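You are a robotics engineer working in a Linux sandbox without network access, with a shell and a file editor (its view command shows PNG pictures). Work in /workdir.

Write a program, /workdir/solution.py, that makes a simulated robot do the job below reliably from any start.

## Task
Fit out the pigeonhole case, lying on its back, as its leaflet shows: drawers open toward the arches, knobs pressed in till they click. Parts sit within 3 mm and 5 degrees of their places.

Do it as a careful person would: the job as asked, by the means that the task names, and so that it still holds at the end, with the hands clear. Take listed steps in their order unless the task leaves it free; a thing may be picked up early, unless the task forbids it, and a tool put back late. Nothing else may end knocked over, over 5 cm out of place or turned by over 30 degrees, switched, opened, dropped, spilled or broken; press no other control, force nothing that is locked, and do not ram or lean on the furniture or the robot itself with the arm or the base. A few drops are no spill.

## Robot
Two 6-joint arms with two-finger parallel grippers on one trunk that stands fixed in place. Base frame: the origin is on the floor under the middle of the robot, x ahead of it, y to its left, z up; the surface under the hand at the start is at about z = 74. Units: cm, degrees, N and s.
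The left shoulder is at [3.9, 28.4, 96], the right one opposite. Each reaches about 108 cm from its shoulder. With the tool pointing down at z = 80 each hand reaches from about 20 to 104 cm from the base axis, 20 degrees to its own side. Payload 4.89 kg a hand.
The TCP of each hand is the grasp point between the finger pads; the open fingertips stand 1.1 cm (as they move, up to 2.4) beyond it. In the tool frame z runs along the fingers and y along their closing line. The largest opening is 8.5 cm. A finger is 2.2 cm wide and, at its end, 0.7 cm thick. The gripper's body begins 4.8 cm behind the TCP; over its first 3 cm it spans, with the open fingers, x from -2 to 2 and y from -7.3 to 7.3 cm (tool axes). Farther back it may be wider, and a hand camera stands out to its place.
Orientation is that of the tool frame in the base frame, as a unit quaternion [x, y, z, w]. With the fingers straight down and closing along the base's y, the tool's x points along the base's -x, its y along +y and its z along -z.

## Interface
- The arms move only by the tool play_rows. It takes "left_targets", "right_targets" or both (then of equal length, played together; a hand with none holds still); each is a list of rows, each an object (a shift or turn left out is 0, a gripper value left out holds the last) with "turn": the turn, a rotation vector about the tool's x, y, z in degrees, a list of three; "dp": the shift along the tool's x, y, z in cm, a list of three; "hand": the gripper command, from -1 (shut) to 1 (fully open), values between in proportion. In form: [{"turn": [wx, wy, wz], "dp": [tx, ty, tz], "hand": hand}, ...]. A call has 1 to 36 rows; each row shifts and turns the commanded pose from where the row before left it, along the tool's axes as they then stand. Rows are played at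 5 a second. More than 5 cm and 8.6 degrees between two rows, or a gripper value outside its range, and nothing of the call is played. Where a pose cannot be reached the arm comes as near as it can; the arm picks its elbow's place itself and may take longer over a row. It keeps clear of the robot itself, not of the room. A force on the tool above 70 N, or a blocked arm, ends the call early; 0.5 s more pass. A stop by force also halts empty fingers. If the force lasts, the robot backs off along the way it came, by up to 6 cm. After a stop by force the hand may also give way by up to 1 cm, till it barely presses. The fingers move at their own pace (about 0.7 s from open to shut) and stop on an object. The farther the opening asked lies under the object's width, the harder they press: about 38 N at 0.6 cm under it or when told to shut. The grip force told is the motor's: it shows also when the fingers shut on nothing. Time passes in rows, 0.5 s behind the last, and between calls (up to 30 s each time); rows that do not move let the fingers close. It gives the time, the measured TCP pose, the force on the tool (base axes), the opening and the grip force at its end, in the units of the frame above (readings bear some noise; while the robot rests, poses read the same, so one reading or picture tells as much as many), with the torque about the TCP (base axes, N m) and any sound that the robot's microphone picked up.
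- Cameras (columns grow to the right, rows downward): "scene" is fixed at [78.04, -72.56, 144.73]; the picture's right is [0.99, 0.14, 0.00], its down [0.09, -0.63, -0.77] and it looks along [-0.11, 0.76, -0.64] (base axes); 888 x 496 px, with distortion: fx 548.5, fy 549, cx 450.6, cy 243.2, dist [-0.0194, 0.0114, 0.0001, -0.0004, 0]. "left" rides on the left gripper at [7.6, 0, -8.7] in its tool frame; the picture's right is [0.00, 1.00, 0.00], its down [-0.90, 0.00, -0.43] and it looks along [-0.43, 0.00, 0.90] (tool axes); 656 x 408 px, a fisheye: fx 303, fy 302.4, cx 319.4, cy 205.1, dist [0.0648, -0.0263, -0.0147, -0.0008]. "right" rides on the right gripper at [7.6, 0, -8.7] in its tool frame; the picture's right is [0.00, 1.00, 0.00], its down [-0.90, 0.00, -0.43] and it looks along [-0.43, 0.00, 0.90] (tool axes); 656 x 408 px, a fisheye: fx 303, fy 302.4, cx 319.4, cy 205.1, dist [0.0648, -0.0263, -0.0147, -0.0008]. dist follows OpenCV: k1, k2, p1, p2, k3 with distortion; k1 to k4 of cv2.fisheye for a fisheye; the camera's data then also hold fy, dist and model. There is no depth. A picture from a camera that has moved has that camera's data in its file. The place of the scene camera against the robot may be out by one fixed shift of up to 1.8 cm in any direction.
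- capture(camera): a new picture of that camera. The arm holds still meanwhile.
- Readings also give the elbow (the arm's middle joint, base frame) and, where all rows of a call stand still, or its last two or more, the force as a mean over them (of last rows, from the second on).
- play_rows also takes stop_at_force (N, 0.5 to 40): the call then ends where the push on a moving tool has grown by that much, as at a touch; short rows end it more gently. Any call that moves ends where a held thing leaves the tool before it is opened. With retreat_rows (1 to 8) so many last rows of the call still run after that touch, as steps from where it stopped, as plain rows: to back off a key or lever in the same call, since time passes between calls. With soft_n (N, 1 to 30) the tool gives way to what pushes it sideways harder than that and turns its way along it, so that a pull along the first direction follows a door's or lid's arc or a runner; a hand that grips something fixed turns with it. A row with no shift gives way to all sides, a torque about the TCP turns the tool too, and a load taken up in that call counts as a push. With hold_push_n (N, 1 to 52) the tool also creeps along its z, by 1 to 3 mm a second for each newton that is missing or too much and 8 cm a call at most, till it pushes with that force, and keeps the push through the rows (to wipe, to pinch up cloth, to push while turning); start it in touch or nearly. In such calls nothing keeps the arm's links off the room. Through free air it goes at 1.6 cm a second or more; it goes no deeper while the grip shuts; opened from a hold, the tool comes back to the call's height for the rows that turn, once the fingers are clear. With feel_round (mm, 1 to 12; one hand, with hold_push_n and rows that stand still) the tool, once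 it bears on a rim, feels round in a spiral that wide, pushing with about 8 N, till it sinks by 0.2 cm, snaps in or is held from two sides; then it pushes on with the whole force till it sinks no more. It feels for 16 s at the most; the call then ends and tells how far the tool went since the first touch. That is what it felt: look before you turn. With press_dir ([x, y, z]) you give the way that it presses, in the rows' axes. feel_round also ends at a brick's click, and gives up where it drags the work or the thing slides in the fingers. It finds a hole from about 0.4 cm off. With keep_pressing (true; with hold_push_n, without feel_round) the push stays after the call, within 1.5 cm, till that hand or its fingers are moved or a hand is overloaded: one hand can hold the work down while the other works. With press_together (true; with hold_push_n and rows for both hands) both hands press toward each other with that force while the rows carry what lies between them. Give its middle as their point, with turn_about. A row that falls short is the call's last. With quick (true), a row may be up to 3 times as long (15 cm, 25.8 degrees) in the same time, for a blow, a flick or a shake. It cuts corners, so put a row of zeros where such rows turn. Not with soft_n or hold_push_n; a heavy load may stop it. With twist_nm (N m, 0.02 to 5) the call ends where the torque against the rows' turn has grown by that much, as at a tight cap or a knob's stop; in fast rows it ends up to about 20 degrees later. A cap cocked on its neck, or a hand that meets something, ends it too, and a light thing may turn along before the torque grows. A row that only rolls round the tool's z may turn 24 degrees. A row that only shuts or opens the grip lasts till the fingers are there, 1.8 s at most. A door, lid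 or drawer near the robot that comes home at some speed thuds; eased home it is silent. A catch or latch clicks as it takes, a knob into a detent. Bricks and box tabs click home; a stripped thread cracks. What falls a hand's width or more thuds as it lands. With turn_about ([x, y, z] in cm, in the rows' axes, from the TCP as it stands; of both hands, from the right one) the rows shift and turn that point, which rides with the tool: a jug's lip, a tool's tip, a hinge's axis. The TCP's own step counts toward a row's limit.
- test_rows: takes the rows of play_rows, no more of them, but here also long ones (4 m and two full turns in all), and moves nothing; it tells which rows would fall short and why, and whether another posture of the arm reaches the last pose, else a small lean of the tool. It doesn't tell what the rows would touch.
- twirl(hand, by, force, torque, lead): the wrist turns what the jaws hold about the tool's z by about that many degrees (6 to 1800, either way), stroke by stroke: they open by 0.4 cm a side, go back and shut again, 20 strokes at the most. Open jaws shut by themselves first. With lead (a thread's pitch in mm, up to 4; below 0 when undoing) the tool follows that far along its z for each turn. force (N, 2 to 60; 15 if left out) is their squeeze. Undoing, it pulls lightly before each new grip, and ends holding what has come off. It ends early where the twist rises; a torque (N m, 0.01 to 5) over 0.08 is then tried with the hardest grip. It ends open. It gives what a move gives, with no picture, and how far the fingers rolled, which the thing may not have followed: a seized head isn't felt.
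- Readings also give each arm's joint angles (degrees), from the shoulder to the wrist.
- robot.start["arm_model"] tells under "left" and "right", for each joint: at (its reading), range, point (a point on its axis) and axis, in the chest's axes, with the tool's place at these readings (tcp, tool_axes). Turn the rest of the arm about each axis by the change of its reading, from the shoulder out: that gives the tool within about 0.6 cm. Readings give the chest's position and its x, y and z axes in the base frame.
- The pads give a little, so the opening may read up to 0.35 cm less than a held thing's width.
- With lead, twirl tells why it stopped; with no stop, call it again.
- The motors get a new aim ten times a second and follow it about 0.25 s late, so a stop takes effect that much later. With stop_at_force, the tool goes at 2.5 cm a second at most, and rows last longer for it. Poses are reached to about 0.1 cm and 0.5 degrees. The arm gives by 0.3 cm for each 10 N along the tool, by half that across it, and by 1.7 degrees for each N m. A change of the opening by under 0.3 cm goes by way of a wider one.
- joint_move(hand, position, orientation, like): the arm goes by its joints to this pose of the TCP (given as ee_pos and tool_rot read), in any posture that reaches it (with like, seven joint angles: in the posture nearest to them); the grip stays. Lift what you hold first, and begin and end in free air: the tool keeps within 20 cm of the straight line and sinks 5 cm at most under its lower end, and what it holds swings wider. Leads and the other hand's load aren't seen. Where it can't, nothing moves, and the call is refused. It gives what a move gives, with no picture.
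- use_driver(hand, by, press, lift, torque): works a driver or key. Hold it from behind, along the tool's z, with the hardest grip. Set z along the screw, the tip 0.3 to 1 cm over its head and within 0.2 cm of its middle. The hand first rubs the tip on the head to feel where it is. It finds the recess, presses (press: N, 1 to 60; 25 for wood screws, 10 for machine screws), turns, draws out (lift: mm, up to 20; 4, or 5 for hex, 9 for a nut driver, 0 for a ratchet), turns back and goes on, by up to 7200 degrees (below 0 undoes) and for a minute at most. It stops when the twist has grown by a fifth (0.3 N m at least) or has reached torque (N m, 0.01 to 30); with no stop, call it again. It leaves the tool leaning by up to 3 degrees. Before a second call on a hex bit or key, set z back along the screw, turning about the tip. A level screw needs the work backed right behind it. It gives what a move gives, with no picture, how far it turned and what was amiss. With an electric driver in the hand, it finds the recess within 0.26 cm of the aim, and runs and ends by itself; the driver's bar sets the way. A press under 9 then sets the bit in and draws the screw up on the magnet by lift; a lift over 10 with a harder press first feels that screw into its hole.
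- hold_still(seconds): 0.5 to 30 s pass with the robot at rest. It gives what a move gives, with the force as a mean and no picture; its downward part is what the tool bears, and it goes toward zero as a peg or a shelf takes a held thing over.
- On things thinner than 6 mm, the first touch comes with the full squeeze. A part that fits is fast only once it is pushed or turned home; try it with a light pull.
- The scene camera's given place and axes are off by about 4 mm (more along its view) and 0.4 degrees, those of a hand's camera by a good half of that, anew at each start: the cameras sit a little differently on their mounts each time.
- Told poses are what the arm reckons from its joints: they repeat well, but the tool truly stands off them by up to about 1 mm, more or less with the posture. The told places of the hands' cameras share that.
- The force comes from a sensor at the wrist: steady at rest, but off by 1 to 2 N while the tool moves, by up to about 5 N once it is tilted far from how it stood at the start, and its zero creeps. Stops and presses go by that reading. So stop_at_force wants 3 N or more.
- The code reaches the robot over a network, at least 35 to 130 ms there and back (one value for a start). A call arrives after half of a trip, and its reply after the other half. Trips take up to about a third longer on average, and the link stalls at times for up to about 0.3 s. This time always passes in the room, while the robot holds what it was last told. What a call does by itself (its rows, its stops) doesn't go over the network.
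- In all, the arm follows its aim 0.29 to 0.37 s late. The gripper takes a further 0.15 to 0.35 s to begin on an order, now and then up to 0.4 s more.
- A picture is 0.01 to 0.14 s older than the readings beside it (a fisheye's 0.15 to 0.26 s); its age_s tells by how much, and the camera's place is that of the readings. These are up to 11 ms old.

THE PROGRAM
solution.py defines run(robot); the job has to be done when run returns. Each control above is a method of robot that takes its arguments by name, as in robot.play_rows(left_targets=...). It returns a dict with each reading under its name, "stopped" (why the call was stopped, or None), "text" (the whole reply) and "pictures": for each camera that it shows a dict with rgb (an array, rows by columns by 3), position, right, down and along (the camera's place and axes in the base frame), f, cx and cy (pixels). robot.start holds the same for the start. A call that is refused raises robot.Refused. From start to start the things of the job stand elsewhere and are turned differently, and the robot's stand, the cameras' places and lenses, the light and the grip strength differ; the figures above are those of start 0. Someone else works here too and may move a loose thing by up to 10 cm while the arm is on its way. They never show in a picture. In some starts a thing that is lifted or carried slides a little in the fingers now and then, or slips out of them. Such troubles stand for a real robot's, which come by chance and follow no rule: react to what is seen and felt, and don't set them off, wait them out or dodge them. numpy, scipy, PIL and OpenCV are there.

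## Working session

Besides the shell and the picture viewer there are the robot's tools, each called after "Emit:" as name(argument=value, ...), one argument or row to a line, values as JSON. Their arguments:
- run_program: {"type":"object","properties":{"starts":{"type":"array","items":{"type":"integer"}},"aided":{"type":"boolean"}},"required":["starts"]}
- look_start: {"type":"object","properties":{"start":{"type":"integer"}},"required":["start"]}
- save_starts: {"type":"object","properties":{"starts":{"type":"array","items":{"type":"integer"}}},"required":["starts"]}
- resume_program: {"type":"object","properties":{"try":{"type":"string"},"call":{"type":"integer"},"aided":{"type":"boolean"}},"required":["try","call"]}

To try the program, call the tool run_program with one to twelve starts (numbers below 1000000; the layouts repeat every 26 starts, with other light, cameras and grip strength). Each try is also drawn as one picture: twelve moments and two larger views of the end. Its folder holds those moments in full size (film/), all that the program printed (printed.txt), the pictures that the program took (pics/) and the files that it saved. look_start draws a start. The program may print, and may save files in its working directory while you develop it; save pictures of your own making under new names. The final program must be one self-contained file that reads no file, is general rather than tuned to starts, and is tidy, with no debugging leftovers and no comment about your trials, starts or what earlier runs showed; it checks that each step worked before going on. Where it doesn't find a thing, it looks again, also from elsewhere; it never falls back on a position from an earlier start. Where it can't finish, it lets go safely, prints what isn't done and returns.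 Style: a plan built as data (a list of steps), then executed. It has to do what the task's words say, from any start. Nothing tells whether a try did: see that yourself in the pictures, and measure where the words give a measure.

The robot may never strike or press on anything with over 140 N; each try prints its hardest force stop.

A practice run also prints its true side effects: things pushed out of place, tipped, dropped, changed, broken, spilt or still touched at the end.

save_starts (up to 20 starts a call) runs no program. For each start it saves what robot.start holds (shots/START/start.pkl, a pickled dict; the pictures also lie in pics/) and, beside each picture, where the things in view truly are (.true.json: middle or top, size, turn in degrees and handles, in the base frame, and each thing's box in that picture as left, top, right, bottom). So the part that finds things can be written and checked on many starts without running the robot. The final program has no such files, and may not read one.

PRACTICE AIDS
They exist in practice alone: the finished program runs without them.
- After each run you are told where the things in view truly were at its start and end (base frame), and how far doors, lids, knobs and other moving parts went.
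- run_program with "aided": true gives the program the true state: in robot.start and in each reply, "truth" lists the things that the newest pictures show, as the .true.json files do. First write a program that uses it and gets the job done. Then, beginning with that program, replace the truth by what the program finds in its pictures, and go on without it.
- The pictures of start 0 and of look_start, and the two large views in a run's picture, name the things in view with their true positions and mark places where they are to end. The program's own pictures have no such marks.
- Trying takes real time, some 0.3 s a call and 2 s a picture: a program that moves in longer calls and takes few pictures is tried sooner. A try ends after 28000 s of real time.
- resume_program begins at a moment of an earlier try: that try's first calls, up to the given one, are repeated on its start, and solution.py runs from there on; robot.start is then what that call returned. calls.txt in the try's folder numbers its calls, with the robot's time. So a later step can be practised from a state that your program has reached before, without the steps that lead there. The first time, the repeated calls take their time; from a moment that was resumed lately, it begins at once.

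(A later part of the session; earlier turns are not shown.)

View /workdir/pics/b.png

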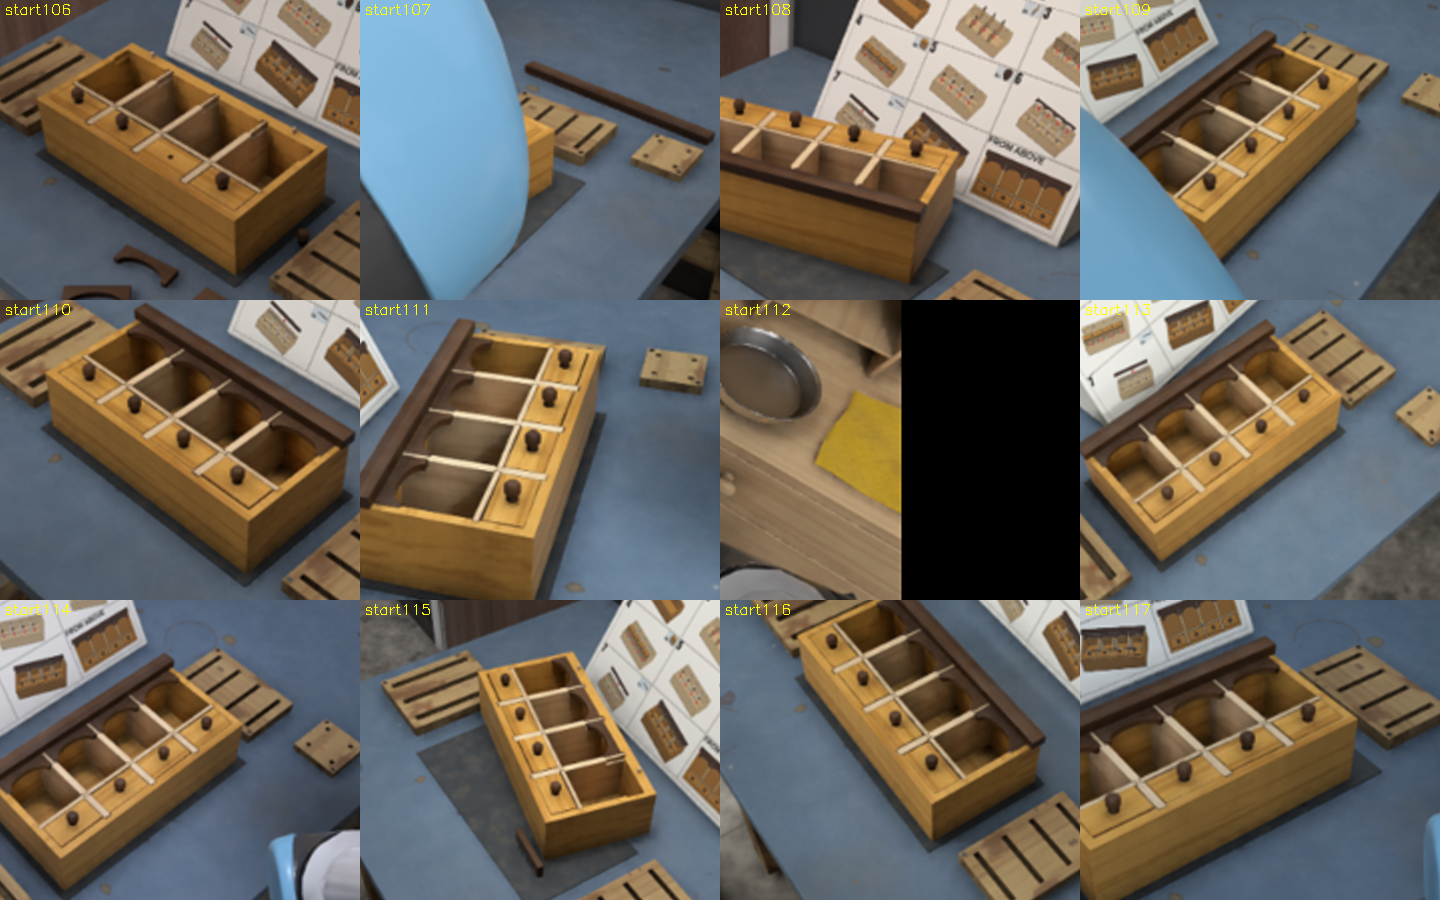

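View /workdir/pics/a.png

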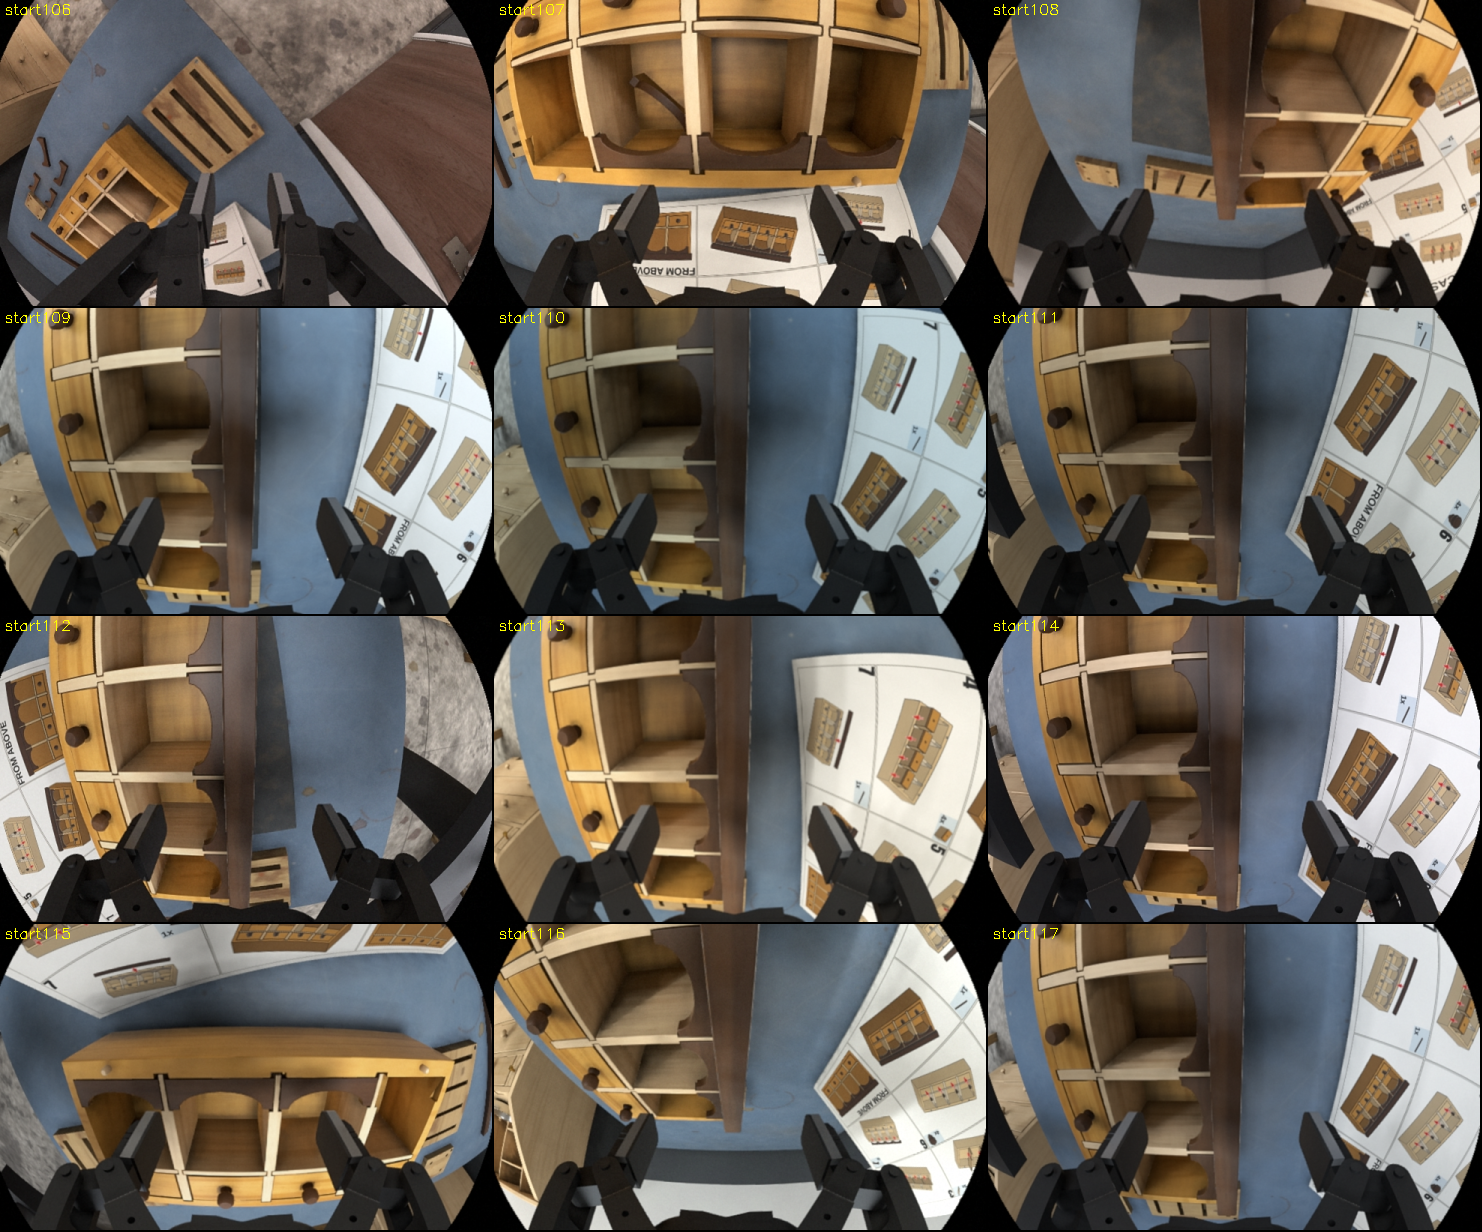

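```bash
cd /workdir; cat dev/fin.py dev/fw.py; cat src/70_finder.py; for r in 106 107 115 117; do ls runs/037_start$r/pics | wc -l; done
```

```text
"""dev: views of a final run (no log)"""
exec(open('/workdir/dev/lib.py').read())
def pics_of(name):
    out=[]
    for f in sorted(glob.glob(f'/workdir/runs/{name}/pics/*.png'),key=lambda f:int(os.path.basename(f).split('_')[0])):
        n,cam=os.path.basename(f)[:-4].split('_')[:2]
        if cam in('left','right'): out.append((int(n),cam,f))
    return out
def pic(f): return dict(json.load(open(f[:-4]+'.json')),rgb=cv2.imread(f)[...,::-1].copy())
if __name__=='__main__' and sys.argv[0].endswith('fin.py'):
    ims=[];names=[]
    for a in sys.argv[3:]:
        r,ids=a.split(':');P=pics_of(r)
        for i in map(int,ids.split(',')): ims.append(pic(P[i][2])['rgb']);names.append(f'{r[4:]} {i%len(P)} n{P[i][0]}')
    show(ims,int(sys.argv[1]),float(sys.argv[2]),names=names)
def replay(name,n):
    """a bench whose looks are served from a final run's pictures"""
    P=pics_of(name);st=dict(start_of(n%26));st['pictures']={c:pic(f) for _,c,f in P[:2]}
    told={a:Arm(FakeRobot(start_of(n%26)),a).mount for a in('left','right')}
    for c in told:
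        h=View.told_pose(st['pictures'][c])@inverse(told[c]);st[c+'_ee_pos']=h[:3,3];st[c+'_tool_rot']=Rotation.from_matrix(h[:3,:3]).as_quat()
    b=Bench(FakeRobot(st));b.next=2
    def view(i,opening=8.5):
        _,c,f=P[i];arm=[a for a in b.arms if a.name==c][0];p=pic(f)
        arm.pose=View.told_pose(p)@inverse(told[c]);U,_,Vt=np.linalg.svd(arm.pose[:3,:3]);arm.pose[:3,:3]=U@Vt;arm.opening=opening;return View(p,arm)
    for a in b.arms:
        def play(poses,opening=None,a=a,**k): a.pose=poses[-1]
        def look(a=a):
            v=view(b.next);assert v.arm is a,b.next;b.next+=1;return v
        a.play,a.look=play,look
    b.view=view;return b
exec(open('/workdir/dev/fin.py').read())
P=pics_of(sys.argv[1]);r=FakeRobot(start_of(0));A={k:Arm(r,k) for k in('left','right')};o=''
for i in range(int(sys.argv[2]),min(len(P),int(sys.argv[3]))):
    n,c,f=P[i];h=View.told_pose(json.load(open(f[:-4]+'.json')))@inverse(A[c].mount)
    o+=f'{i}:n{n}{c[0]}({h[0,3]:.0f},{h[1,3]:.0f},{h[2,3]:.1f})/{slope(-h[:3,2]):.0f} '
print(o)
# ------------------------------------------------------------------- finding the parts

class Finder:
    """Finds the loose parts on the bench, and finds them again when they have moved."""

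    def __init__(self, bench):
        self.bench = bench

    def missing(self, *kinds):
        return [kind for kind in kinds
                if sum(thing.kind is kind for thing in self.bench.things) < kind.count]

    def take_stock(self, *kinds):
        """Surveys the table afresh while parts of these kinds are unaccounted for."""
        bench = self.bench
        for again in (False, True, True, True):
            if again and self.missing(*kinds):
                bench.views = []
                bench.survey()
            for kind in self.missing(*kinds):
                grid = Grid(bench.table, (-4, bench.length), (-4, TABLE_DEPTH), 0.2)
                if not kind.rack:
                    self.search(kind, bench.views, grid)
                elif kind not in bench.slots:
                    self.find_rack(kind, bench.views, grid)
                    continue
                if kind.tall and self.missing(kind):
                    self.rummage(kind, bench.views[:], bench.case.pose[:3, 3], 60)

    def seek(self, kind, spot):
        """Looks for a part round the spot where it was last, then all over the table."""
        bench = self.bench
        bench.views = []
        looks = [(yaw, 28, (0, 15, 30)) for yaw in (30, 150, 90, -90)]
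        if kind.tall:
            looks += [(yaw, 22.5, (20, 5)) for yaw in (-150, -30, 30, 90, 150)]
        for yaw, height, leans in looks:
            yaw += heading(bench.table)
            for arm in bench.nearest(spot):
                if arm in bench.calibrated and bench.look_at(
                        arm, spot + moved(turn(z=yaw), (-3, 0, 0)), TABLE + height,
                        yaw + np.array([0, 30, -30, 60, -60]), leans):
                    break
        if kind.tall:
            near = [part for part in bench.loose(kind) if np.hypot(*(part.pose[:3, 3] - spot)[:2]) < 18]
            self.rummage(kind, bench.views[:], spot, 25, near)
        else:
            self.search(kind, bench.views, Grid(shift(*spot[:2], TABLE), (-35, 35), (-35, 35), 0.2))
        self.take_stock(kind)

    def rummage(self, kind, views, spot, radius, near=()):
        """Finds a tall part however it has come to lie, and anew those `near` that it may have hit."""
        bench, size, foot = self.bench, kind.size, shift(z=-kind.height)
        bench.things = [thing for thing in bench.things if thing not in near]
        stayed = stack(*[part.pose @ foot @ turn(*lean * (size == size[:2].max())) @ inverse(foot)
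                         @ kind.middle for part in near for lean in range(-8, 9)])
        middles = stack(stayed, boxes_on(find_rods(views, spot, radius, bench.boxes()), size))
        while self.missing(kind):
            known, tried = bench.boxes(), []
            solid = stack(*[thing.boxes for thing in bench.things if thing.kind.shape])
            trust = 0.2 * (np.arange(len(middles)) < len(stayed))
            for k in np.argsort(-outlined(views, middles, size, known) - trust):
                pose = middles[k] @ inverse(kind.middle)
                if len(tried) < 10 and gaps(pose @ kind.boxes, solid).min() > -0.3 and all(
                        distance(middles[k], other @ kind.middle) > 0.4 for _, other in tried):
                    pose, support = self.either_way(views, kind, kind.flips(pose)[0], known)
                    lines = outlined(views, stack(pose @ kind.middle), size, known)[0]
                    clear = gaps(pose @ kind.boxes, solid).min() > -0.5
                    tried.append((clear * (support + lines + trust[k]), pose))
            score, pose = max(tried, key=lambda entry: entry[0], default=(0, None))
            note("rummage", np.sort([entry[0] for entry in tried])[::-1][:3], pose is not None and (pose[:3, 3], slope(pose[:3, 2])))
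            if score < 0.9:
                return
            bench.things.append(Thing(kind, pose))
            if kind is DRAWER:
                self.front(bench.things[-1], views)
            elif kind is DIVIDER and bench.things[-1].tilt > 50:
                self.top_edge(bench.things[-1], views)

    def search(self, kind, views, grid):
        """Adds to the bench's things those of this kind that the views show."""
        bench, others, found = self.bench, self.bench.boxes(), []
        looks = [(shift(z=kind.top), kind.top - 0.6 * (kind is KNOB), kind.shape, kind.period, 0),
                 *[(kind.resting(face), 0.7, *facts) for face, *facts in kind.fallen]]
        for rest, height, outline, period, doubt in looks:
            image = grid.slice(views, TABLE + height, kind.colour, 4, others)
            inside, outside = outline.pattern(0.25)
            yaws = np.arange(0, period, 50 / (5 + abs(inside).max() * 1.5))
            for score, pose in grid.match([(image, inside, 1), (image, outside, -1)], yaws, 1.4):
                if score >= kind.score and gaps(pose @ rest @ kind.boxes, others).min() > -0.4:
                    seeing = self.best_views(views, pose @ rest, others)
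                    pose, support = self.either_way(seeing, kind, pose @ rest, others)
                    merit = score / kind.score + support - doubt - 0.5 * (len(seeing) < 2)
                    found.append((merit, support, pose))
                    note("cand", kind.name, len(seeing), score, support, pose[:3, 3], slope(pose[:3, 2]))
        for merit, support, pose in sorted(found, key=lambda entry: -entry[0]):
            if (merit > 1.75 and support > 0.45 and self.missing(kind)
                    and gaps(pose @ kind.boxes, bench.boxes()).min() > -0.4):
                bench.things.append(Thing(kind, pose))
                if kind is DRAWER:
                    self.face(bench.things[-1], views)
                elif kind is CORNICE:
                    self.underside(bench.things[-1], views)

    def find_rack(self, kind, views, grid):
        """Finds a rack by the whole row of parts that waits in it."""
        bench, others = self.bench, self.bench.boxes()
        tops = [rectangle(*2 * kind.size[:2], *slot) for slot in kind.slots]
        inside, outside = Prism(tops, 0).pattern(0.25)
        image = grid.slice(views, TABLE + kind.top, kind.colour, 4, others)
        for score, pose in grid.match([(image, inside, 1), (image, outside, -1)], range(0, 180, 2))[:3]:
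            rack = Thing(Kind("rack", None, stack(block(*kind.rack, 1.9))), pose @ shift(z=1.9))
            slots = [pose @ shift(*slot, kind.top) for slot in kind.slots]
            row = [self.either_way(self.best_views(views, slot, others), kind, slot, stack(
                others, rack.boxes, *[other @ kind.boxes for other in slots if other is not slot]))
                for slot in slots]
            note("rack", kind.name, score, np.array([support for _, support in row]), pose[:3, 3])
            if score > kind.score and min(support for _, support in row) > 0.45:
                bench.slots[kind] = [pose for pose, _ in row]
                bench.things += [rack, *[Thing(kind, pose) for pose, _ in row]]
                return

    def either_way(self, views, kind, pose, blockers):
        """Measures a part; one with two unlike ends is tried both ways round."""
        poses, middle = [pose], shift(*(pose @ kind.middle)[:3, 3])
        if kind is KNOB:
            poses.append(middle @ turn(z=180) @ inverse(middle) @ pose)
        elif kind in (DIVIDER, VALANCE):
            poses.append(pose @ turn(z=180))
        return max([self.measure(views, kind, pose, blockers, 4) for pose in poses],
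                   key=lambda entry: entry[1])

    @staticmethod
    def measure(views, kind, pose, blockers, reach):
        """Fits a part's pose; it stands, and on the table, unless several views plainly say not."""
        reaches, middle = (reach, 4, 3, 2), inverse(pose) @ shift(*(pose @ kind.middle)[:3, 3])
        tilt = len(views) > 2
        free, best = fit(views, kind.shape, pose, (0.3, 0.3, 0.1, tilt, tilt, 4), blockers, reaches,
                         pivot=middle)
        if slope(pose[:3, 2]) > 2.5:
            return free, best
        spread = np.array([0.3, 0.3, 0.1, 0, 0, 3 * (kind is not KNOB)])
        pose, support = fit(views, kind.shape, shift(*pose[:3, 3]) @ turn(z=heading(pose)), spread,
                            blockers, reaches)
        above = pose[2, 3] - TABLE - kind.top
        if above < (0.6 if kind.rack else 0.18):
            pose, support = fit(views, kind.shape, shift(z=-above) @ pose, spread * (1, 1, 0, 0, 0, 1),
                                blockers, (3, 2))
        return (free, best) if best > support + 0.12 and slope(free[:3, 2]) > 2.5 else (pose, support)

    @staticmethod
    def best_views(views, pose, blockers):
        point = pose[:3, 3]
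        seeing = [view for view in views if view.shows(point[None], blockers)[0]]
        return sorted(seeing, key=lambda view: np.sum((view.eye - point) ** 2)
                      / (view.eye - point)[2])[:5]

    def underside(self, cornice, views):
        """Turns the cornice's frame so that the side with the two holes is its bottom."""
        def darkness(pose):
            found = []
            for view, x in itertools.product(views, DOWELS):
                points = moved(pose, [(x + dx, 0, -CORNICE.height) for dx in (0, -0.9, 0.9)])
                if (unit(points[0] - view.eye) @ pose[:3, 2] > 0.3
                        and view.shows(points, self.bench.boxes(cornice)).all()):
                    hole, *wood = sample(view.tones, view.project(points)[None])[0, :, 2]
                    found.append(min(wood) - hole)
            note("holes", slope(pose[:3, 2]), np.array(found))
            return np.median(found or 0)

        other = cornice.pose @ shift(z=-CORNICE.height) @ turn(y=180)
        if darkness(other) > max(darkness(cornice.pose), 0.25):
            cornice.pose = other

    def top_edge(self, divider, views):
        """Turns a fallen divider's frame so that the edge with the rebate is its top."""
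        strips = np.array([(0.5, start + y, z) for start in (2.0, 4.9)      # beside and across it
                           for y in np.linspace(0, 1.6, 6) for z in np.linspace(-1.6, -0.35, 9)])

        def shading(pose):
            found = []
            for view in views:
                points = moved(pose, strips * (np.sign(moved(inverse(pose), view.eye)[0]), 1, 1))
                if view.shows(points, self.bench.boxes(divider)).all():
                    light = sample(view.tones, view.project(points)[None])[0, :, 2]
                    found.append(np.ptp(np.diff(light.reshape(2, 6, 9).mean(1), axis=0)))
            note("rebate", np.array(found))
            return np.median(found or 0.1)

        divider.pose = max(divider.pose, divider.pose @ shift(z=-DIVIDER.height) @ turn(y=180),
                           key=shading)

    def front(self, drawer, views):
        """Turns a drawer's frame so that z points out of its front, which is the warmer wood."""
        band = level(walk(rectangle(7.1, 3.9), 0.4, 0.3)[0], -0.5)

        def warmth(pose):
            points, warm = moved(pose, np.r_[band, band * (0.6, 0.6, -0.1)]), [0]
            for view in views:
                shown = view.shows(points, self.bench.boxes())
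                warm.extend(sample(view.tones, view.project(points)[None])[0, shown, 0])
            return np.median(warm)

        drawer.pose = max(DRAWER.flips(drawer.pose), key=warmth)
        if drawer.tilt < 30:
            self.face(drawer, views)

    def face(self, drawer, views):
        """Turns a drawer's frame so that y points out of its open side.

        Into the open side the light falls from above, so it is darkest under the front.
        """
        bench, vote = self.bench, 0.0
        across, depths = np.mgrid[-2.7:2.7:7j, 1.3:7.9:12j].reshape(2, -1)
        for yaw in (None, -90, 90, -60, 120, -120, 60):
            if yaw is not None:
                way = drawer.pose @ turn(z=yaw)
                views = bench.look_at(bench.nearest(way[:3, 3])[0], moved(way, (-8, 0, -4)),
                                      TABLE + 18, [heading(way)], (0, 15))
            for view, side in itertools.product(views, (1, -1)):
                points = moved(drawer.pose, np.c_[across, 0 * across + 1.9 * side, -depths])
                facing = side * unit(view.eye - points.mean(0)) @ drawer.pose[:3, 1]
                shown = view.shows(points, bench.boxes(drawer))
                if facing > 0.28 and shown.mean() > 0.6:
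                    light = sample(view.tones, view.project(points)[None])[0, shown, 2]
                    vote += side * facing * (np.polyfit(depths[shown], light, 1)[0] - 0.015)
            if abs(vote) > 0.04:
                break
        drawer.pose = drawer.pose @ turn(z=180 * (vote < 0))


342
354
356
474
```

```bash
cd /workdir; export OMP_NUM_THREADS=1; python dev/fw.py 037_start115 150 400; echo; python dev/fw.py 037_start106 130 400; echo;  python dev/fw.py 037_start107 150 400; sed -n 150,237p src/50_parts.py
```

```text
150:n1092l(32,21,104.5)/0 151:n1095l(45,8,104.6)/1 152:n1098l(58,-5,104.5)/1 153:n1101l(67,5,104.6)/0 154:n1104l(55,18,104.5)/1 155:n1107l(42,30,104.6)/1 156:n1111l(58,-11,88.2)/1 157:n1114l(58,-11,75.8)/0 158:n1122l(58,-11,75.9)/0 159:n1127l(71,23,89.0)/1 160:n1130l(71,23,86.5)/1 161:n1153l(72,22,88.6)/0 162:n1158l(62,-21,88.3)/1 163:n1161l(62,-21,75.8)/0 164:n1169l(62,-21,75.9)/0 165:n1173l(79,9,89.0)/0 166:n1176l(79,10,86.6)/1 167:n1202l(81,9,88.7)/1 168:n1208r(69,-28,89.3)/0 169:n1211r(69,-28,76.9)/0 170:n1219r(69,-28,76.9)/1 171:n1248l(54,-1,88.0)/0 172:n1251l(54,-1,75.8)/0 173:n1259l(54,-1,75.9)/0 174:n1263l(75,17,89.0)/0 175:n1266l(75,17,86.4)/0 176:n1293l(76,16,88.7)/0 

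130:n1021l(50,12,76.7)/40 131:n1026l(72,10,90.6)/39 132:n1029l(72,10,88.0)/39 133:n1056l(72,10,89.0)/39 134:n1061l(82,11,89.6)/20 135:n1064l(83,10,77.9)/20 136:n1070l(83,10,77.8)/20 137:n1075l(80,11,102.1)/1 138:n1078l(84,7,102.0)/0 139:n1081l(81,8,102.0)/1 140:n1084l(85,12,102.0)/0 141:n1089l(82,10,89.6)/20 142:n1092l(83,9,78.0)/20 143:n1100l(83,9,77.8)/20 144:n1105l(80,10,102.1)/1 145:n1108l(84,7,102.0)/0 146:n1111l(81,8,102.0)/0 147:n1114l(85,12,101.9)/0 148:n1119l(83,10,89.5)/10 149:n1122l(83,10,77.9)/10 150:n1130l(83,10,77.8)/10 151:n1135l(80,11,101.9)/0 152:n1139l(83,7,102.1)/1 153:n1142l(81,8,102.0)/0 154:n1145l(85,12,102.0)/1 155:n1150l(81,10,89.6)/20 156:n1156l(80,11,102.1)/1 157:n1159l(83,7,102.0)/0 158:n1162l(81,8,102.1)/0 159:n1165l(85,12,102.0)/1 160:n1169r(85,-10,104.4)/1 161:n1172r(88,-1,104.5)/15 162:n1177l(34,41,104.5)/1 163:n1180l(47,27,104.4)/1 164:n1183l(60,15,104.5)/1 165:n1186l(73,2,104.5)/0 166:n1189l(82,12,104.5)/0 167:n1192l(69,25,104.5)/1 168:n1195l(57,37,104.5)/0 169:n1198l(44,50,104.6)/1 

150:n1133l(52,32,104.6)/1 151:n1137r(69,-14,104.3)/0 152:n1140r(81,-27,104.5)/1 153:n1143r(84,-18,104.6)/15 154:n1146r(79,-5,104.5)/0 155:n1150l(31,25,104.5)/0 156:n1153l(44,11,104.4)/0 157:n1156l(56,-1,104.5)/0 158:n1159l(66,8,104.4)/1 159:n1162l(54,21,104.5)/0 160:n1165l(41,34,104.5)/0 161:n1169l(55,-3,88.0)/0 162:n1172l(55,-3,75.8)/0 163:n1177l(55,-3,75.8)/1 164:n1182l(65,23,88.8)/0 165:n1185l(65,23,86.4)/0 166:n1214l(66,22,88.7)/0 167:n1219l(70,-18,89.5)/1 168:n1222l(70,-18,76.9)/0 169:n1226l(70,-18,76.9)/1 170:n1253l(53,-4,88.1)/0 171:n1256l(54,-4,75.9)/1 172:n1260l(54,-4,75.8)/0 173:n1264l(70,16,88.8)/0 174:n1267l(70,16,86.4)/0 175:n1292l(71,16,88.7)/1 
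VALANCE_TOP = mirrored([*ARCH, (3.13, -1.3), (3.85, -1.3), (3.85, 1.3)])
KNOB_RINGS = [(0.53, 0), (0.74, -0.25), (0.8, -0.6), (0.77, -1.0), (0.43, -1.42), (0.59, -1.85),
              (0.56, -2.0), (0.27, -2.01), (0.27, -2.6), (0.19, -2.7)]
KNOB_SIDE = (0, -0.785, -0.547, 79, 0, 0)
KNOB_FOOT = (0, 0, -2.7, 180, 0, 0)
SLAT_SIDE = (0, -0.3, -1.0, 90, 0, 0)
VALANCE_EDGES = [(0, -1.3, -0.45, 90, 0, 0), (0, 1.3, -0.45, -90, 0, 0)]
CORNICE_SIDE = (0, -1.075, -0.7, 90, 0, 0)
CORNICE_BACK = (0, 0, -1.4, 180, 0, 0)
CORNICE_FACES = [(2.15, 1.05, (0,) * 6), (1.4, 1.3, CORNICE_SIDE), (2.15, 1.05, CORNICE_BACK)]
DRAWER_SIDES = [(7.0, 90, (0, 1.9, -3.8, -90, 0, 0)), (7.0, 90, (0, -1.9, -3.8, 90, 0, 0)),
                (3.8, 0, (3.5, 0, -3.8, 0, 90, 0)), (3.8, 0, (-3.5, 0, -3.8, 0, -90, 0)),
                (7.0, 90, (0, 0, -8.5, 180, 0, 0))]

HOLE = [(0.35 * np.cos(angle), -0.35 * np.sin(angle)) for angle in np.radians(range(0, 360, 36))]
DIVIDER_EDGE = Prism([DIVIDER_TOP], 0, 0.2)
DRAWER_FRONT = Prism([rectangle(7, 3.8), np.array(HOLE)], 0, 0.8)

CASE = Kind("case", Prism([rectangle(34, 16.8), CASE_OPENING[::-1]], 0, 0.4),
            stack(block(34, 1.2, 9, y=-7.8), block(34, 1.6, 9, y=7.6),
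                  block(1.1, 16.8, 9, x=-16.45), block(1.1, 16.8, 9, x=16.45),
                  block(34, 16.8, 0.5, top=-8.5),
                  *[block(0.5, 0.5, 0.8, x, 7.6, 0.8) for x in DOWELS]))
EASEL = shift(z=0.5) @ turn(x=60.3)
LEAFLET = Kind("leaflet", Prism([rectangle(42, 29.7, y=14.85)], 0, 0.8),
               stack(box((-21.3, 21.3), (-0.6, 30.5), (-1, 0.25)),
                     inverse(EASEL) @ box((-21.3, 21.3), (13.5, 23.5), (0, 24))))
HOLDER = plain("knob holder", 7.8, 7.8, 1.4, top=1.4, colour=lit_wood, score=0.33, period=90)
DIVIDER = Kind("divider", Plate(DIVIDER_TOP, 8.5, DIVIDER_FIELDS, 0.023), stack(block(1, 14.6, 8.5)),
               top=8.9, colour=lit_wood, score=0.25, count=3, period=360,
               rack=(14.1, 17.6), slots=[(x, 0) for x in (-4.8, 0, 4.8)],
               grips=[*[Grip(1.0, depth, 90, aside, cost=abs(aside) / 3 + 4 * (depth < 2))
                        for depth in (2.6, 1.1) for aside in (0, -4, 4, -6.3, 6.3)],
                      *[Grip(4.3, 0.2, 0, aside, cost=abs(aside), risk=np.inf, slack=0.24,
                             face=face, by_touch=True)
                        for face in DIVIDER_SIDES for aside in (0, -1.5, 1.5, -3, 3)]],
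               entry=8.5)
SLAT = plain("slat", 7.7, 0.6, 8.5, top=8.9, colour=lit_wood, score=0.3, count=4,
             rack=(10.7, 17.1), slots=[(0, y) for y in (-6.6, -2.2, 2.2, 6.6)], entry=8.5,
             grips=[*[Grip(0.6, depth, 0, aside, cost=abs(aside) + 4 * (depth < 2))
                      for depth in (2.6, 1.1) for aside in (0, -2.7, 2.7)],
                    Grip(7.7, 0.5, 90, cost=2, face=SLAT_SIDE)])
DRAWER = plain("drawer", 7.0, 3.8, 8.5, top=8.5, colour=lit_wood, score=0.3, count=4, period=360,
               grips=[Grip(7.0, 1.3, 90), Grip(3.8, 1.1, cost=1),
                      *[Grip(7.0, 2.6, 90, y, cost=1, risk=np.inf) for y in (-1, 1)],
                      *[Grip(3.8, 2.0, 0, x, cost=2, risk=np.inf) for x in (-2.6, 2.6)],
                      *[Grip(width, 2.0, yaw, cost=1, risk=np.inf, slack=0.6, face=face)
                        for width, yaw, face in DRAWER_SIDES]],
               entry=8.5, flush=True)
KNOB = Kind("knob", Turned(KNOB_RINGS),
            stack(block(1.5, 1.5, 1.2), block(1, 1, 2), block(0.5, 0.5, 2.7)),
            top=2.7, colour=walnut, score=0.95, count=4, period=15, entry=0.7,
            fallen=[(KNOB_SIDE, Prism([mirrored(KNOB_RINGS[::-1]) + (0, 0.7)], 0), 360, 0),
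                    (KNOB_FOOT, Turned(KNOB_RINGS), 1, 0)],
            grips=[*[Grip(1.6, 1.5, yaw, aside, cost=3 * abs(aside), slack=0.25)
                     for aside in (0, -0.45, 0.45) for yaw in range(0, 180, 15)],
                   Grip(1.6, 2.55, 90, risk=np.inf, face=KNOB_FOOT, slack=0.6),
                   *[Grip(1.6, 1.47, 90, aside, cost=abs(aside), face=KNOB_SIDE)
                     for aside in (0.3, 0.7, -0.5)],
                   *[Grip(1.6 + 1.1 * abs(np.cos(yaw)), 1.47, np.degrees(yaw), aside,
                          -0.65 * np.cos(yaw), 2 + 3 * abs(aside), np.inf, face=KNOB_SIDE, slack=1.2)
                     for aside in (0, -0.5, 0.5) for yaw in np.radians(range(0, 180, 15))]])
VALANCE = Kind("valance", Prism([VALANCE_TOP], 0.9, 0.2, light=False, bevel=0.035),
               stack(block(7.7, 1.3, 0.9, y=0.65), *[block(1.5, 2.6, 0.9, x) for x in (-3.1, 3.1)]),
               top=0.9, colour=walnut, score=1.0, count=4, period=360,
               grips=(Grip(7.7, 0.5, 90), Grip(1.3, 0.5, along=0.65, risk=6),
                      *[Grip(2.6, 0.5, aside=x, cost=1.5, risk=np.inf) for x in (-3.3, 3.3)],
                      *[Grip(7.7, 0.5, 90, aside=y, cost=3) for y in (-0.9, 0.9)],
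                      *[Grip(width, 2.0, yaw, cost=1, risk=np.inf, face=face)
                        for width, yaw in ((7.7, 90), (0.9, 0)) for face in VALANCE_EDGES]),
               entry=0.9, flush=True, thumb=(1.5, 0.55, 0),
               fallen=[(VALANCE_EDGES[0], Prism([rectangle(7.7, 1.1)], 0), 180, 0.35)])
CORNICE = plain("cornice", 34.6, 2.15, 1.4, light=False, top=1.4, colour=walnut, score=0.7,
                grips=[Grip(width, depth, aside=x, cost=abs(x) / 2 + abs(slew) / 6, slew=slew,
                            risk=np.inf if slew or any(face) else 0, face=face)
                       for width, depth, face in CORNICE_FACES
                       for x in (0, -4, 4, -8, 8, -13, 13) for slew in (0, -20, 20, -35, 35)],
                entry=0.8, fallen=[(CORNICE_SIDE, Prism([rectangle(34.6, 1.6)], 0), 180, 0.2)])

# The leaflet's steps: a kind of part, and where the tops of these parts belong in the case.
PLAN = [(DIVIDER, [shift(x, -0.24) for x in GROOVES]),
        (SLAT, [shift(x, -2.85) for x in BAYS]),
        (DRAWER, [shift(x, -5.2) for x in BAYS]),
        (KNOB, [shift(x, -5.2, 2.0) for x in BAYS]),
        (VALANCE, [shift(x, 5.45) for x in BAYS]),
        (CORNICE, [shift(0, 7.65, 1.4)])]
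```

View /workdir/runs/037_start117/film.png

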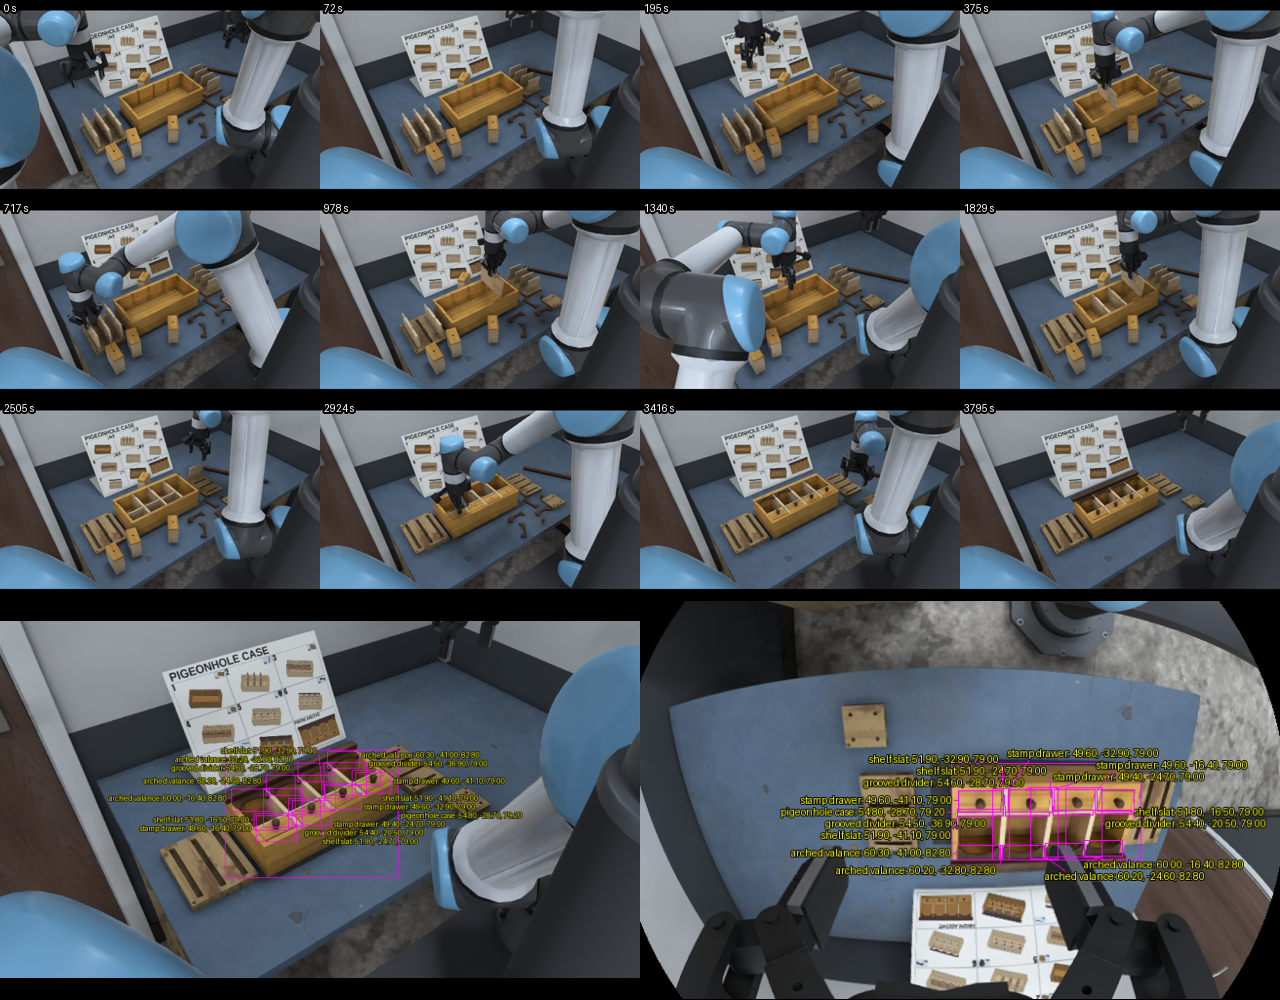

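```bash
cd /workdir; export OMP_NUM_THREADS=1; python dev/fw.py 037_start117 15 135; echo; python dev/fw.py 037_start115 85 152; echo;  python dev/fw.py 037_start107 95 152; echo; python dev/fw.py 037_start106 110 135
```

```text
15:n62r(64,-5,104.5)/0 16:n66r(53,-26,92.0)/0 17:n70r(57,-44,92.0)/0 18:n73r(53,-32,101.0)/12 19:n77r(57,-22,91.1)/12 20:n80r(55,-38,98.0)/0 21:n84r(52,-29,92.0)/1 22:n88r(44,4,104.7)/0 23:n91r(44,-14,104.4)/0 24:n95r(44,-32,104.5)/0 25:n98r(44,-50,104.6)/1 26:n102r(43,-68,104.5)/0 27:n105r(57,-68,104.5)/0 28:n109r(58,-50,104.5)/0 29:n112r(58,-32,104.5)/0 30:n116r(58,-14,104.7)/0 31:n119r(58,4,104.5)/0 32:n124r(56,1,89.4)/0 33:n127r(56,1,82.8)/0 34:n134r(56,1,82.7)/0 35:n139r(54,-24,95.4)/1 36:n142r(54,-24,92.9)/1 37:n147r(54,-24,93.3)/1 38:n172r(54,-24,93.3)/1 39:n197r(54,-24,93.3)/1 40:n224r(54,-24,93.4)/1 41:n251r(54,-24,93.4)/2 42:n272r(55,-24,93.4)/2 43:n294r(54,-24,93.3)/2 44:n316r(54,-24,93.4)/2 45:n341r(54,-23,93.4)/2 46:n367r(54,-24,93.4)/2 47:n396r(55,-24,93.4)/3 48:n420r(54,-24,93.3)/3 49:n476r(54,-27,105.6)/1 50:n479r(56,-38,105.5)/0 51:n482r(55,-25,105.6)/0 52:n486r(56,-3,89.5)/0 53:n489r(56,-3,82.7)/1 54:n498r(56,-3,82.7)/0 55:n503r(54,-37,95.3)/0 56:n506r(54,-37,92.9)/0 57:n511r(54,-37,93.9)/0 58:n532r(55,-37,93.8)/2 59:n557r(55,-37,93.7)/1 60:n580r(55,-37,93.9)/1 61:n602r(54,-37,94.6)/2 62:n627r(55,-37,94.6)/2 63:n653r(54,-37,94.6)/2 64:n671r(55,-37,94.6)/2 65:n689r(55,-37,94.7)/2 66:n719r(55,-37,94.4)/2 67:n748r(55,-37,94.5)/3 68:n776r(55,-37,94.5)/4 69:n844r(54,-24,105.5)/1 70:n847r(56,-35,105.5)/1 71:n850r(55,-22,105.5)/0 72:n855l(51,-20,91.9)/0 73:n858l(55,-40,92.1)/15 74:n861l(54,-27,101.0)/12 75:n864l(57,-22,91.0)/12 76:n867l(54,-37,98.0)/15 77:n871l(56,-25,91.9)/0 78:n875l(56,1,89.4)/1 79:n878l(56,1,82.9)/1 80:n882l(56,2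,82.7)/1 81:n886l(55,-29,95.2)/0 82:n889l(55,-29,93.0)/0 83:n929l(55,-29,88.7)/0 84:n934l(56,-8,89.4)/0 85:n937l(56,-8,82.8)/0 86:n945l(56,-8,82.7)/1 87:n949l(54,-21,95.4)/0 88:n952l(54,-21,92.9)/1 89:n993l(55,-21,88.7)/1 90:n1000r(56,-3,89.7)/9 91:n1003r(56,-3,82.9)/10 92:n1011r(56,-3,82.9)/10 93:n1016r(55,-37,95.4)/10 94:n1019r(55,-37,93.2)/9 95:n1041r(55,-37,93.1)/9 96:n1066r(55,-37,93.1)/9 97:n1086r(55,-37,93.1)/9 98:n1108r(55,-37,93.1)/10 99:n1130r(55,-37,93.0)/11 100:n1148r(55,-37,93.0)/10 101:n1171r(55,-37,93.0)/11 102:n1189r(55,-37,93.0)/11 103:n1213r(55,-37,93.1)/11 104:n1232r(55,-37,93.0)/10 105:n1253r(55,-37,93.0)/13 106:n1277r(55,-37,92.9)/13 107:n1327r(54,-24,105.4)/0 108:n1330r(56,-35,105.5)/0 109:n1333r(55,-22,105.5)/1 110:n1337r(55,-4,89.6)/10 111:n1341r(55,-3,82.9)/10 112:n1349r(55,-3,82.8)/10 113:n1355r(54,-1,102.1)/0 114:n1358r(54,-5,102.0)/1 115:n1361r(53,-3,102.0)/0 116:n1364r(58,-3,102.0)/0 117:n1367r(60,-11,96.5)/20 118:n1371r(60,4,96.5)/20 119:n1374r(51,4,96.6)/20 120:n1377r(47,-3,96.5)/20 121:n1380r(51,-11,96.6)/20 122:n1384r(55,-3,89.4)/4 123:n1387r(55,-3,83.5)/4 124:n1395r(55,-3,83.6)/4 125:n1401r(55,-37,95.3)/10 126:n1404r(55,-37,93.0)/11 127:n1446r(54,-37,88.8)/11 128:n1451r(49,-58,89.4)/0 129:n1454r(50,-58,82.9)/0 130:n1462r(49,-58,82.7)/1 131:n1466r(52,-17,95.5)/0 132:n1470r(52,-17,92.9)/1 133:n1504r(52,-17,88.7)/1 134:n1509r(54,-58,89.6)/0 

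85:n677r(30,13,82.9)/1 86:n681r(75,-3,95.8)/1 87:n684r(75,-3,93.6)/0 88:n720r(75,-3,88.7)/0 89:n725r(45,2,88.2)/0 90:n729r(44,3,82.9)/0 91:n737r(45,3,82.9)/0 92:n741r(71,4,95.9)/1 93:n744r(71,4,93.6)/0 94:n778r(71,4,88.7)/0 95:n783r(56,-1,89.3)/0 96:n786r(55,-0,77.8)/1 97:n792r(55,-0,77.6)/0 98:n796r(62,18,90.8)/1 99:n799r(62,18,88.3)/0 100:n827r(62,18,88.9)/0 101:n832r(78,-38,89.3)/0 102:n835r(78,-38,77.8)/0 103:n843r(78,-38,77.6)/0 104:n847r(66,11,90.6)/0 105:n850r(66,11,88.3)/0 106:n876r(66,11,88.8)/1 107:n881r(53,-15,89.3)/0 108:n884r(53,-15,77.7)/0 109:n892r(53,-16,77.6)/1 110:n896r(75,-3,90.7)/1 111:n899r(75,-3,88.3)/1 112:n926r(75,-3,88.7)/1 113:n931r(56,-17,89.4)/1 114:n934r(56,-17,77.8)/1 115:n942r(56,-17,77.7)/0 116:n946r(70,4,90.8)/0 117:n950r(71,4,88.2)/0 118:n974r(70,4,88.6)/0 119:n981l(67,-17,88.3)/1 120:n984l(67,-17,75.8)/0 121:n991l(67,-17,75.9)/0 122:n1000r(70,-7,101.9)/1 123:n1003r(73,-10,101.9)/0 124:n1006r(71,-9,102.1)/0 125:n1009r(74,-5,102.0)/1 126:n1013r(71,-18,104.6)/0 127:n1016r(83,-30,104.4)/0 128:n1019r(85,-21,104.5)/15 129:n1022r(81,-8,104.5)/0 130:n1026l(32,21,104.7)/0 131:n1030l(45,8,104.6)/1 132:n1033l(58,-5,104.5)/0 133:n1036l(68,5,104.6)/1 134:n1039l(55,18,104.6)/0 135:n1042l(42,31,104.5)/0 136:n1046r(72,-28,104.5)/1 137:n1049r(85,-41,104.6)/1 138:n1052r(96,-24,104.5)/15 139:n1055r(83,-10,104.6)/15 140:n1059l(35,10,104.4)/1 141:n1062l(47,-3,104.5)/0 142:n1065l(60,-16,104.6)/1 143:n1068l(78,3,104.5)/1 144:n1071l(65,16,104.5)/0 145:n1074l(53,28,104.6)/0 146:n1079r(71,-18,104.4)/0 147:n1082r(83,-30,104.6)/0 148:n1085r(85,-21,104.6)/16 149:n1088r(81,-8,104.5)/1 150:n1092l(32,21,104.5)/0 151:n1095l(45,8,104.6)/1 

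95:n796r(61,-15,77.8)/0 96:n804r(61,-15,77.5)/1 97:n809r(61,10,90.6)/0 98:n812r(61,10,88.2)/1 99:n838r(61,10,88.7)/0 100:n843r(57,-18,89.3)/1 101:n846r(57,-18,77.8)/0 102:n855r(57,-18,77.6)/0 103:n859r(66,3,90.6)/1 104:n862r(66,3,88.2)/0 105:n889r(66,3,88.7)/0 106:n894r(81,-23,89.4)/0 107:n897r(81,-23,77.9)/0 108:n906r(81,-23,77.7)/0 109:n910r(71,-3,90.7)/0 110:n913r(71,-3,88.3)/0 111:n940r(71,-3,88.6)/0 112:n945r(93,-4,89.5)/20 113:n949r(93,-4,77.7)/20 114:n956r(93,-4,77.8)/20 115:n961r(56,16,90.8)/20 116:n964r(56,16,88.4)/20 117:n990r(56,16,89.3)/20 118:n997r(64,-23,88.4)/1 119:n1000r(64,-23,75.8)/1 120:n1005r(64,-23,75.8)/0 121:n1009r(75,10,88.8)/0 122:n1012r(75,10,86.4)/1 123:n1033r(76,9,88.6)/1 124:n1038r(61,-10,88.2)/0 125:n1041r(61,-10,76.0)/0 126:n1050r(61,-10,75.9)/1 127:n1058l(66,11,101.9)/0 128:n1061l(69,7,102.0)/1 129:n1064l(66,8,102.0)/1 130:n1067l(70,12,102.0)/0 131:n1071r(69,-14,104.4)/0 132:n1074r(81,-27,104.6)/0 133:n1077r(84,-18,104.6)/15 134:n1080r(79,-5,104.4)/0 135:n1085l(31,25,104.5)/1 136:n1088l(44,11,104.5)/0 137:n1091l(56,-1,104.5)/0 138:n1094l(66,9,104.5)/1 139:n1097l(54,21,104.5)/0 140:n1100l(41,34,104.6)/0 141:n1104r(71,-25,104.3)/0 142:n1107r(83,-38,104.5)/0 143:n1110r(95,-22,104.6)/15 144:n1113r(82,-8,104.5)/15 145:n1117l(33,14,104.4)/0 146:n1120l(45,1,104.5)/0 147:n1123l(58,-12,104.6)/0 148:n1126l(77,6,104.5)/0 149:n1129l(64,19,104.6)/0 150:n1133l(52,32,104.6)/1 151:n1137r(69,-14,104.3)/0 

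110:n876r(62,22,90.8)/20 111:n879r(62,22,88.5)/20 112:n903r(62,22,88.7)/19 113:n908r(65,1,89.6)/40 114:n911r(65,1,76.9)/40 115:n915r(65,1,76.8)/40 116:n921r(72,10,90.5)/39 117:n924r(73,10,88.8)/39 118:n974l(64,27,105.3)/1 119:n977l(73,19,105.6)/1 120:n980l(65,28,105.5)/1 121:n983l(72,20,105.5)/0 122:n988l(51,12,89.5)/20 123:n991l(52,12,76.6)/20 124:n996l(50,13,102.0)/0 125:n999l(53,10,102.0)/0 126:n1003l(50,10,102.1)/1 127:n1006l(54,14,102.0)/0 128:n1010l(50,12,89.5)/40 129:n1013l(50,12,76.8)/40 130:n1021l(50,12,76.7)/40 131:n1026l(72,10,90.6)/39 132:n1029l(72,10,88.0)/39 133:n1056l(72,10,89.0)/39 134:n1061l(82,11,89.6)/20 
```

```bash
cd /workdir; export OMP_NUM_THREADS=1; python dev/fin.py 4 0.56 037_start117:18,29,35,36,48,49,54,55,56,61,68,92,94,106,112,126
```

```text
(no output)
```

View /workdir/pics/a.png

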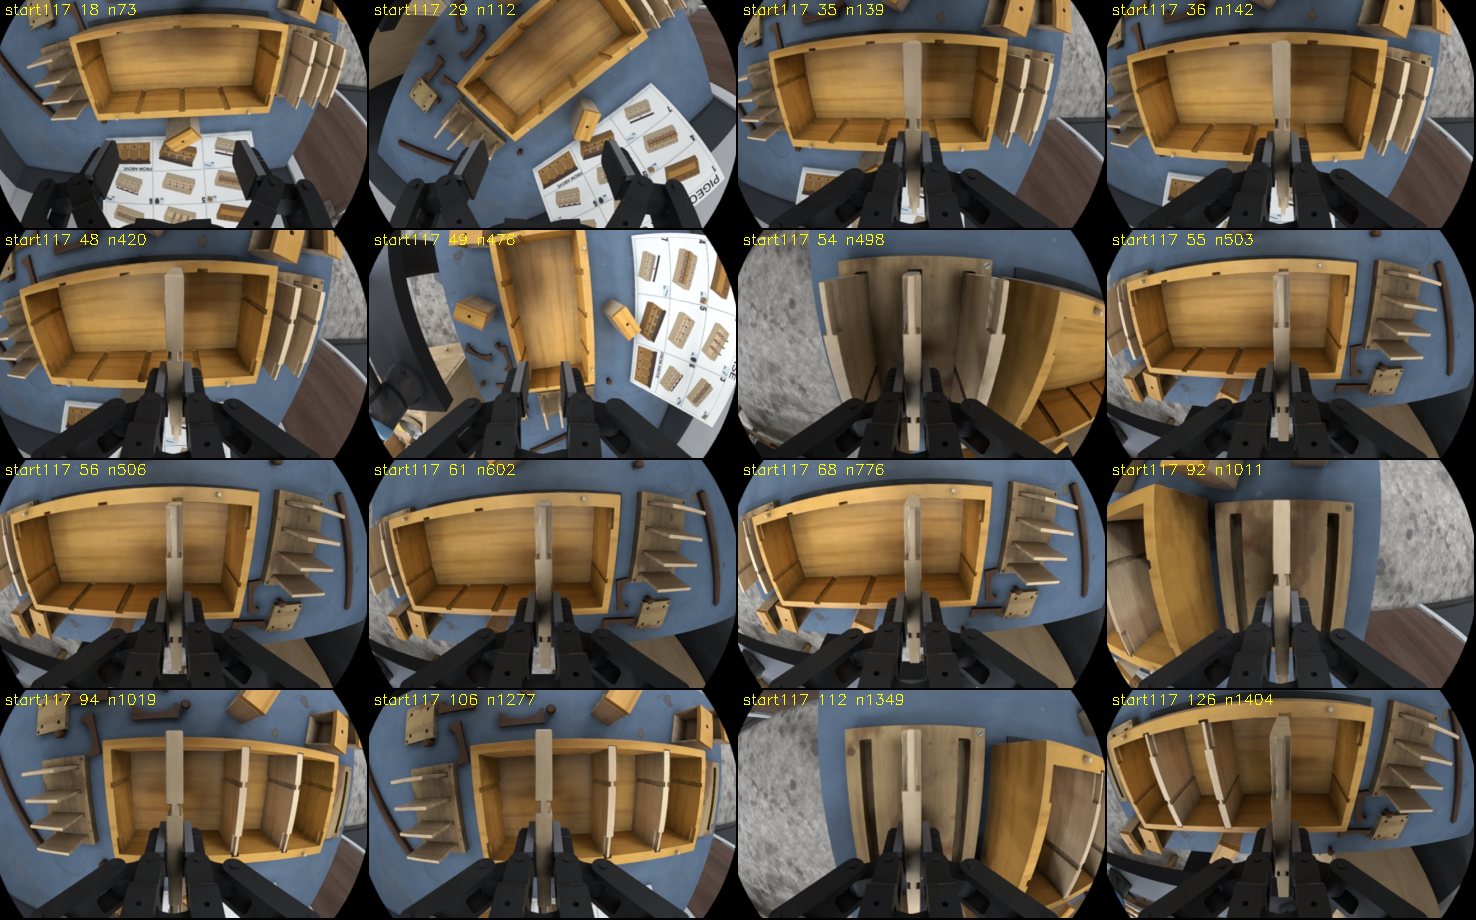

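```bash
cd /workdir; export OMP_NUM_THREADS=1; python dev/fin.py 4 0.56 037_start106:115,117,121,130,132,133,136,150 037_start107:125,126,127,128 037_start115:120,121,122,124
```

```text
(no output)
```

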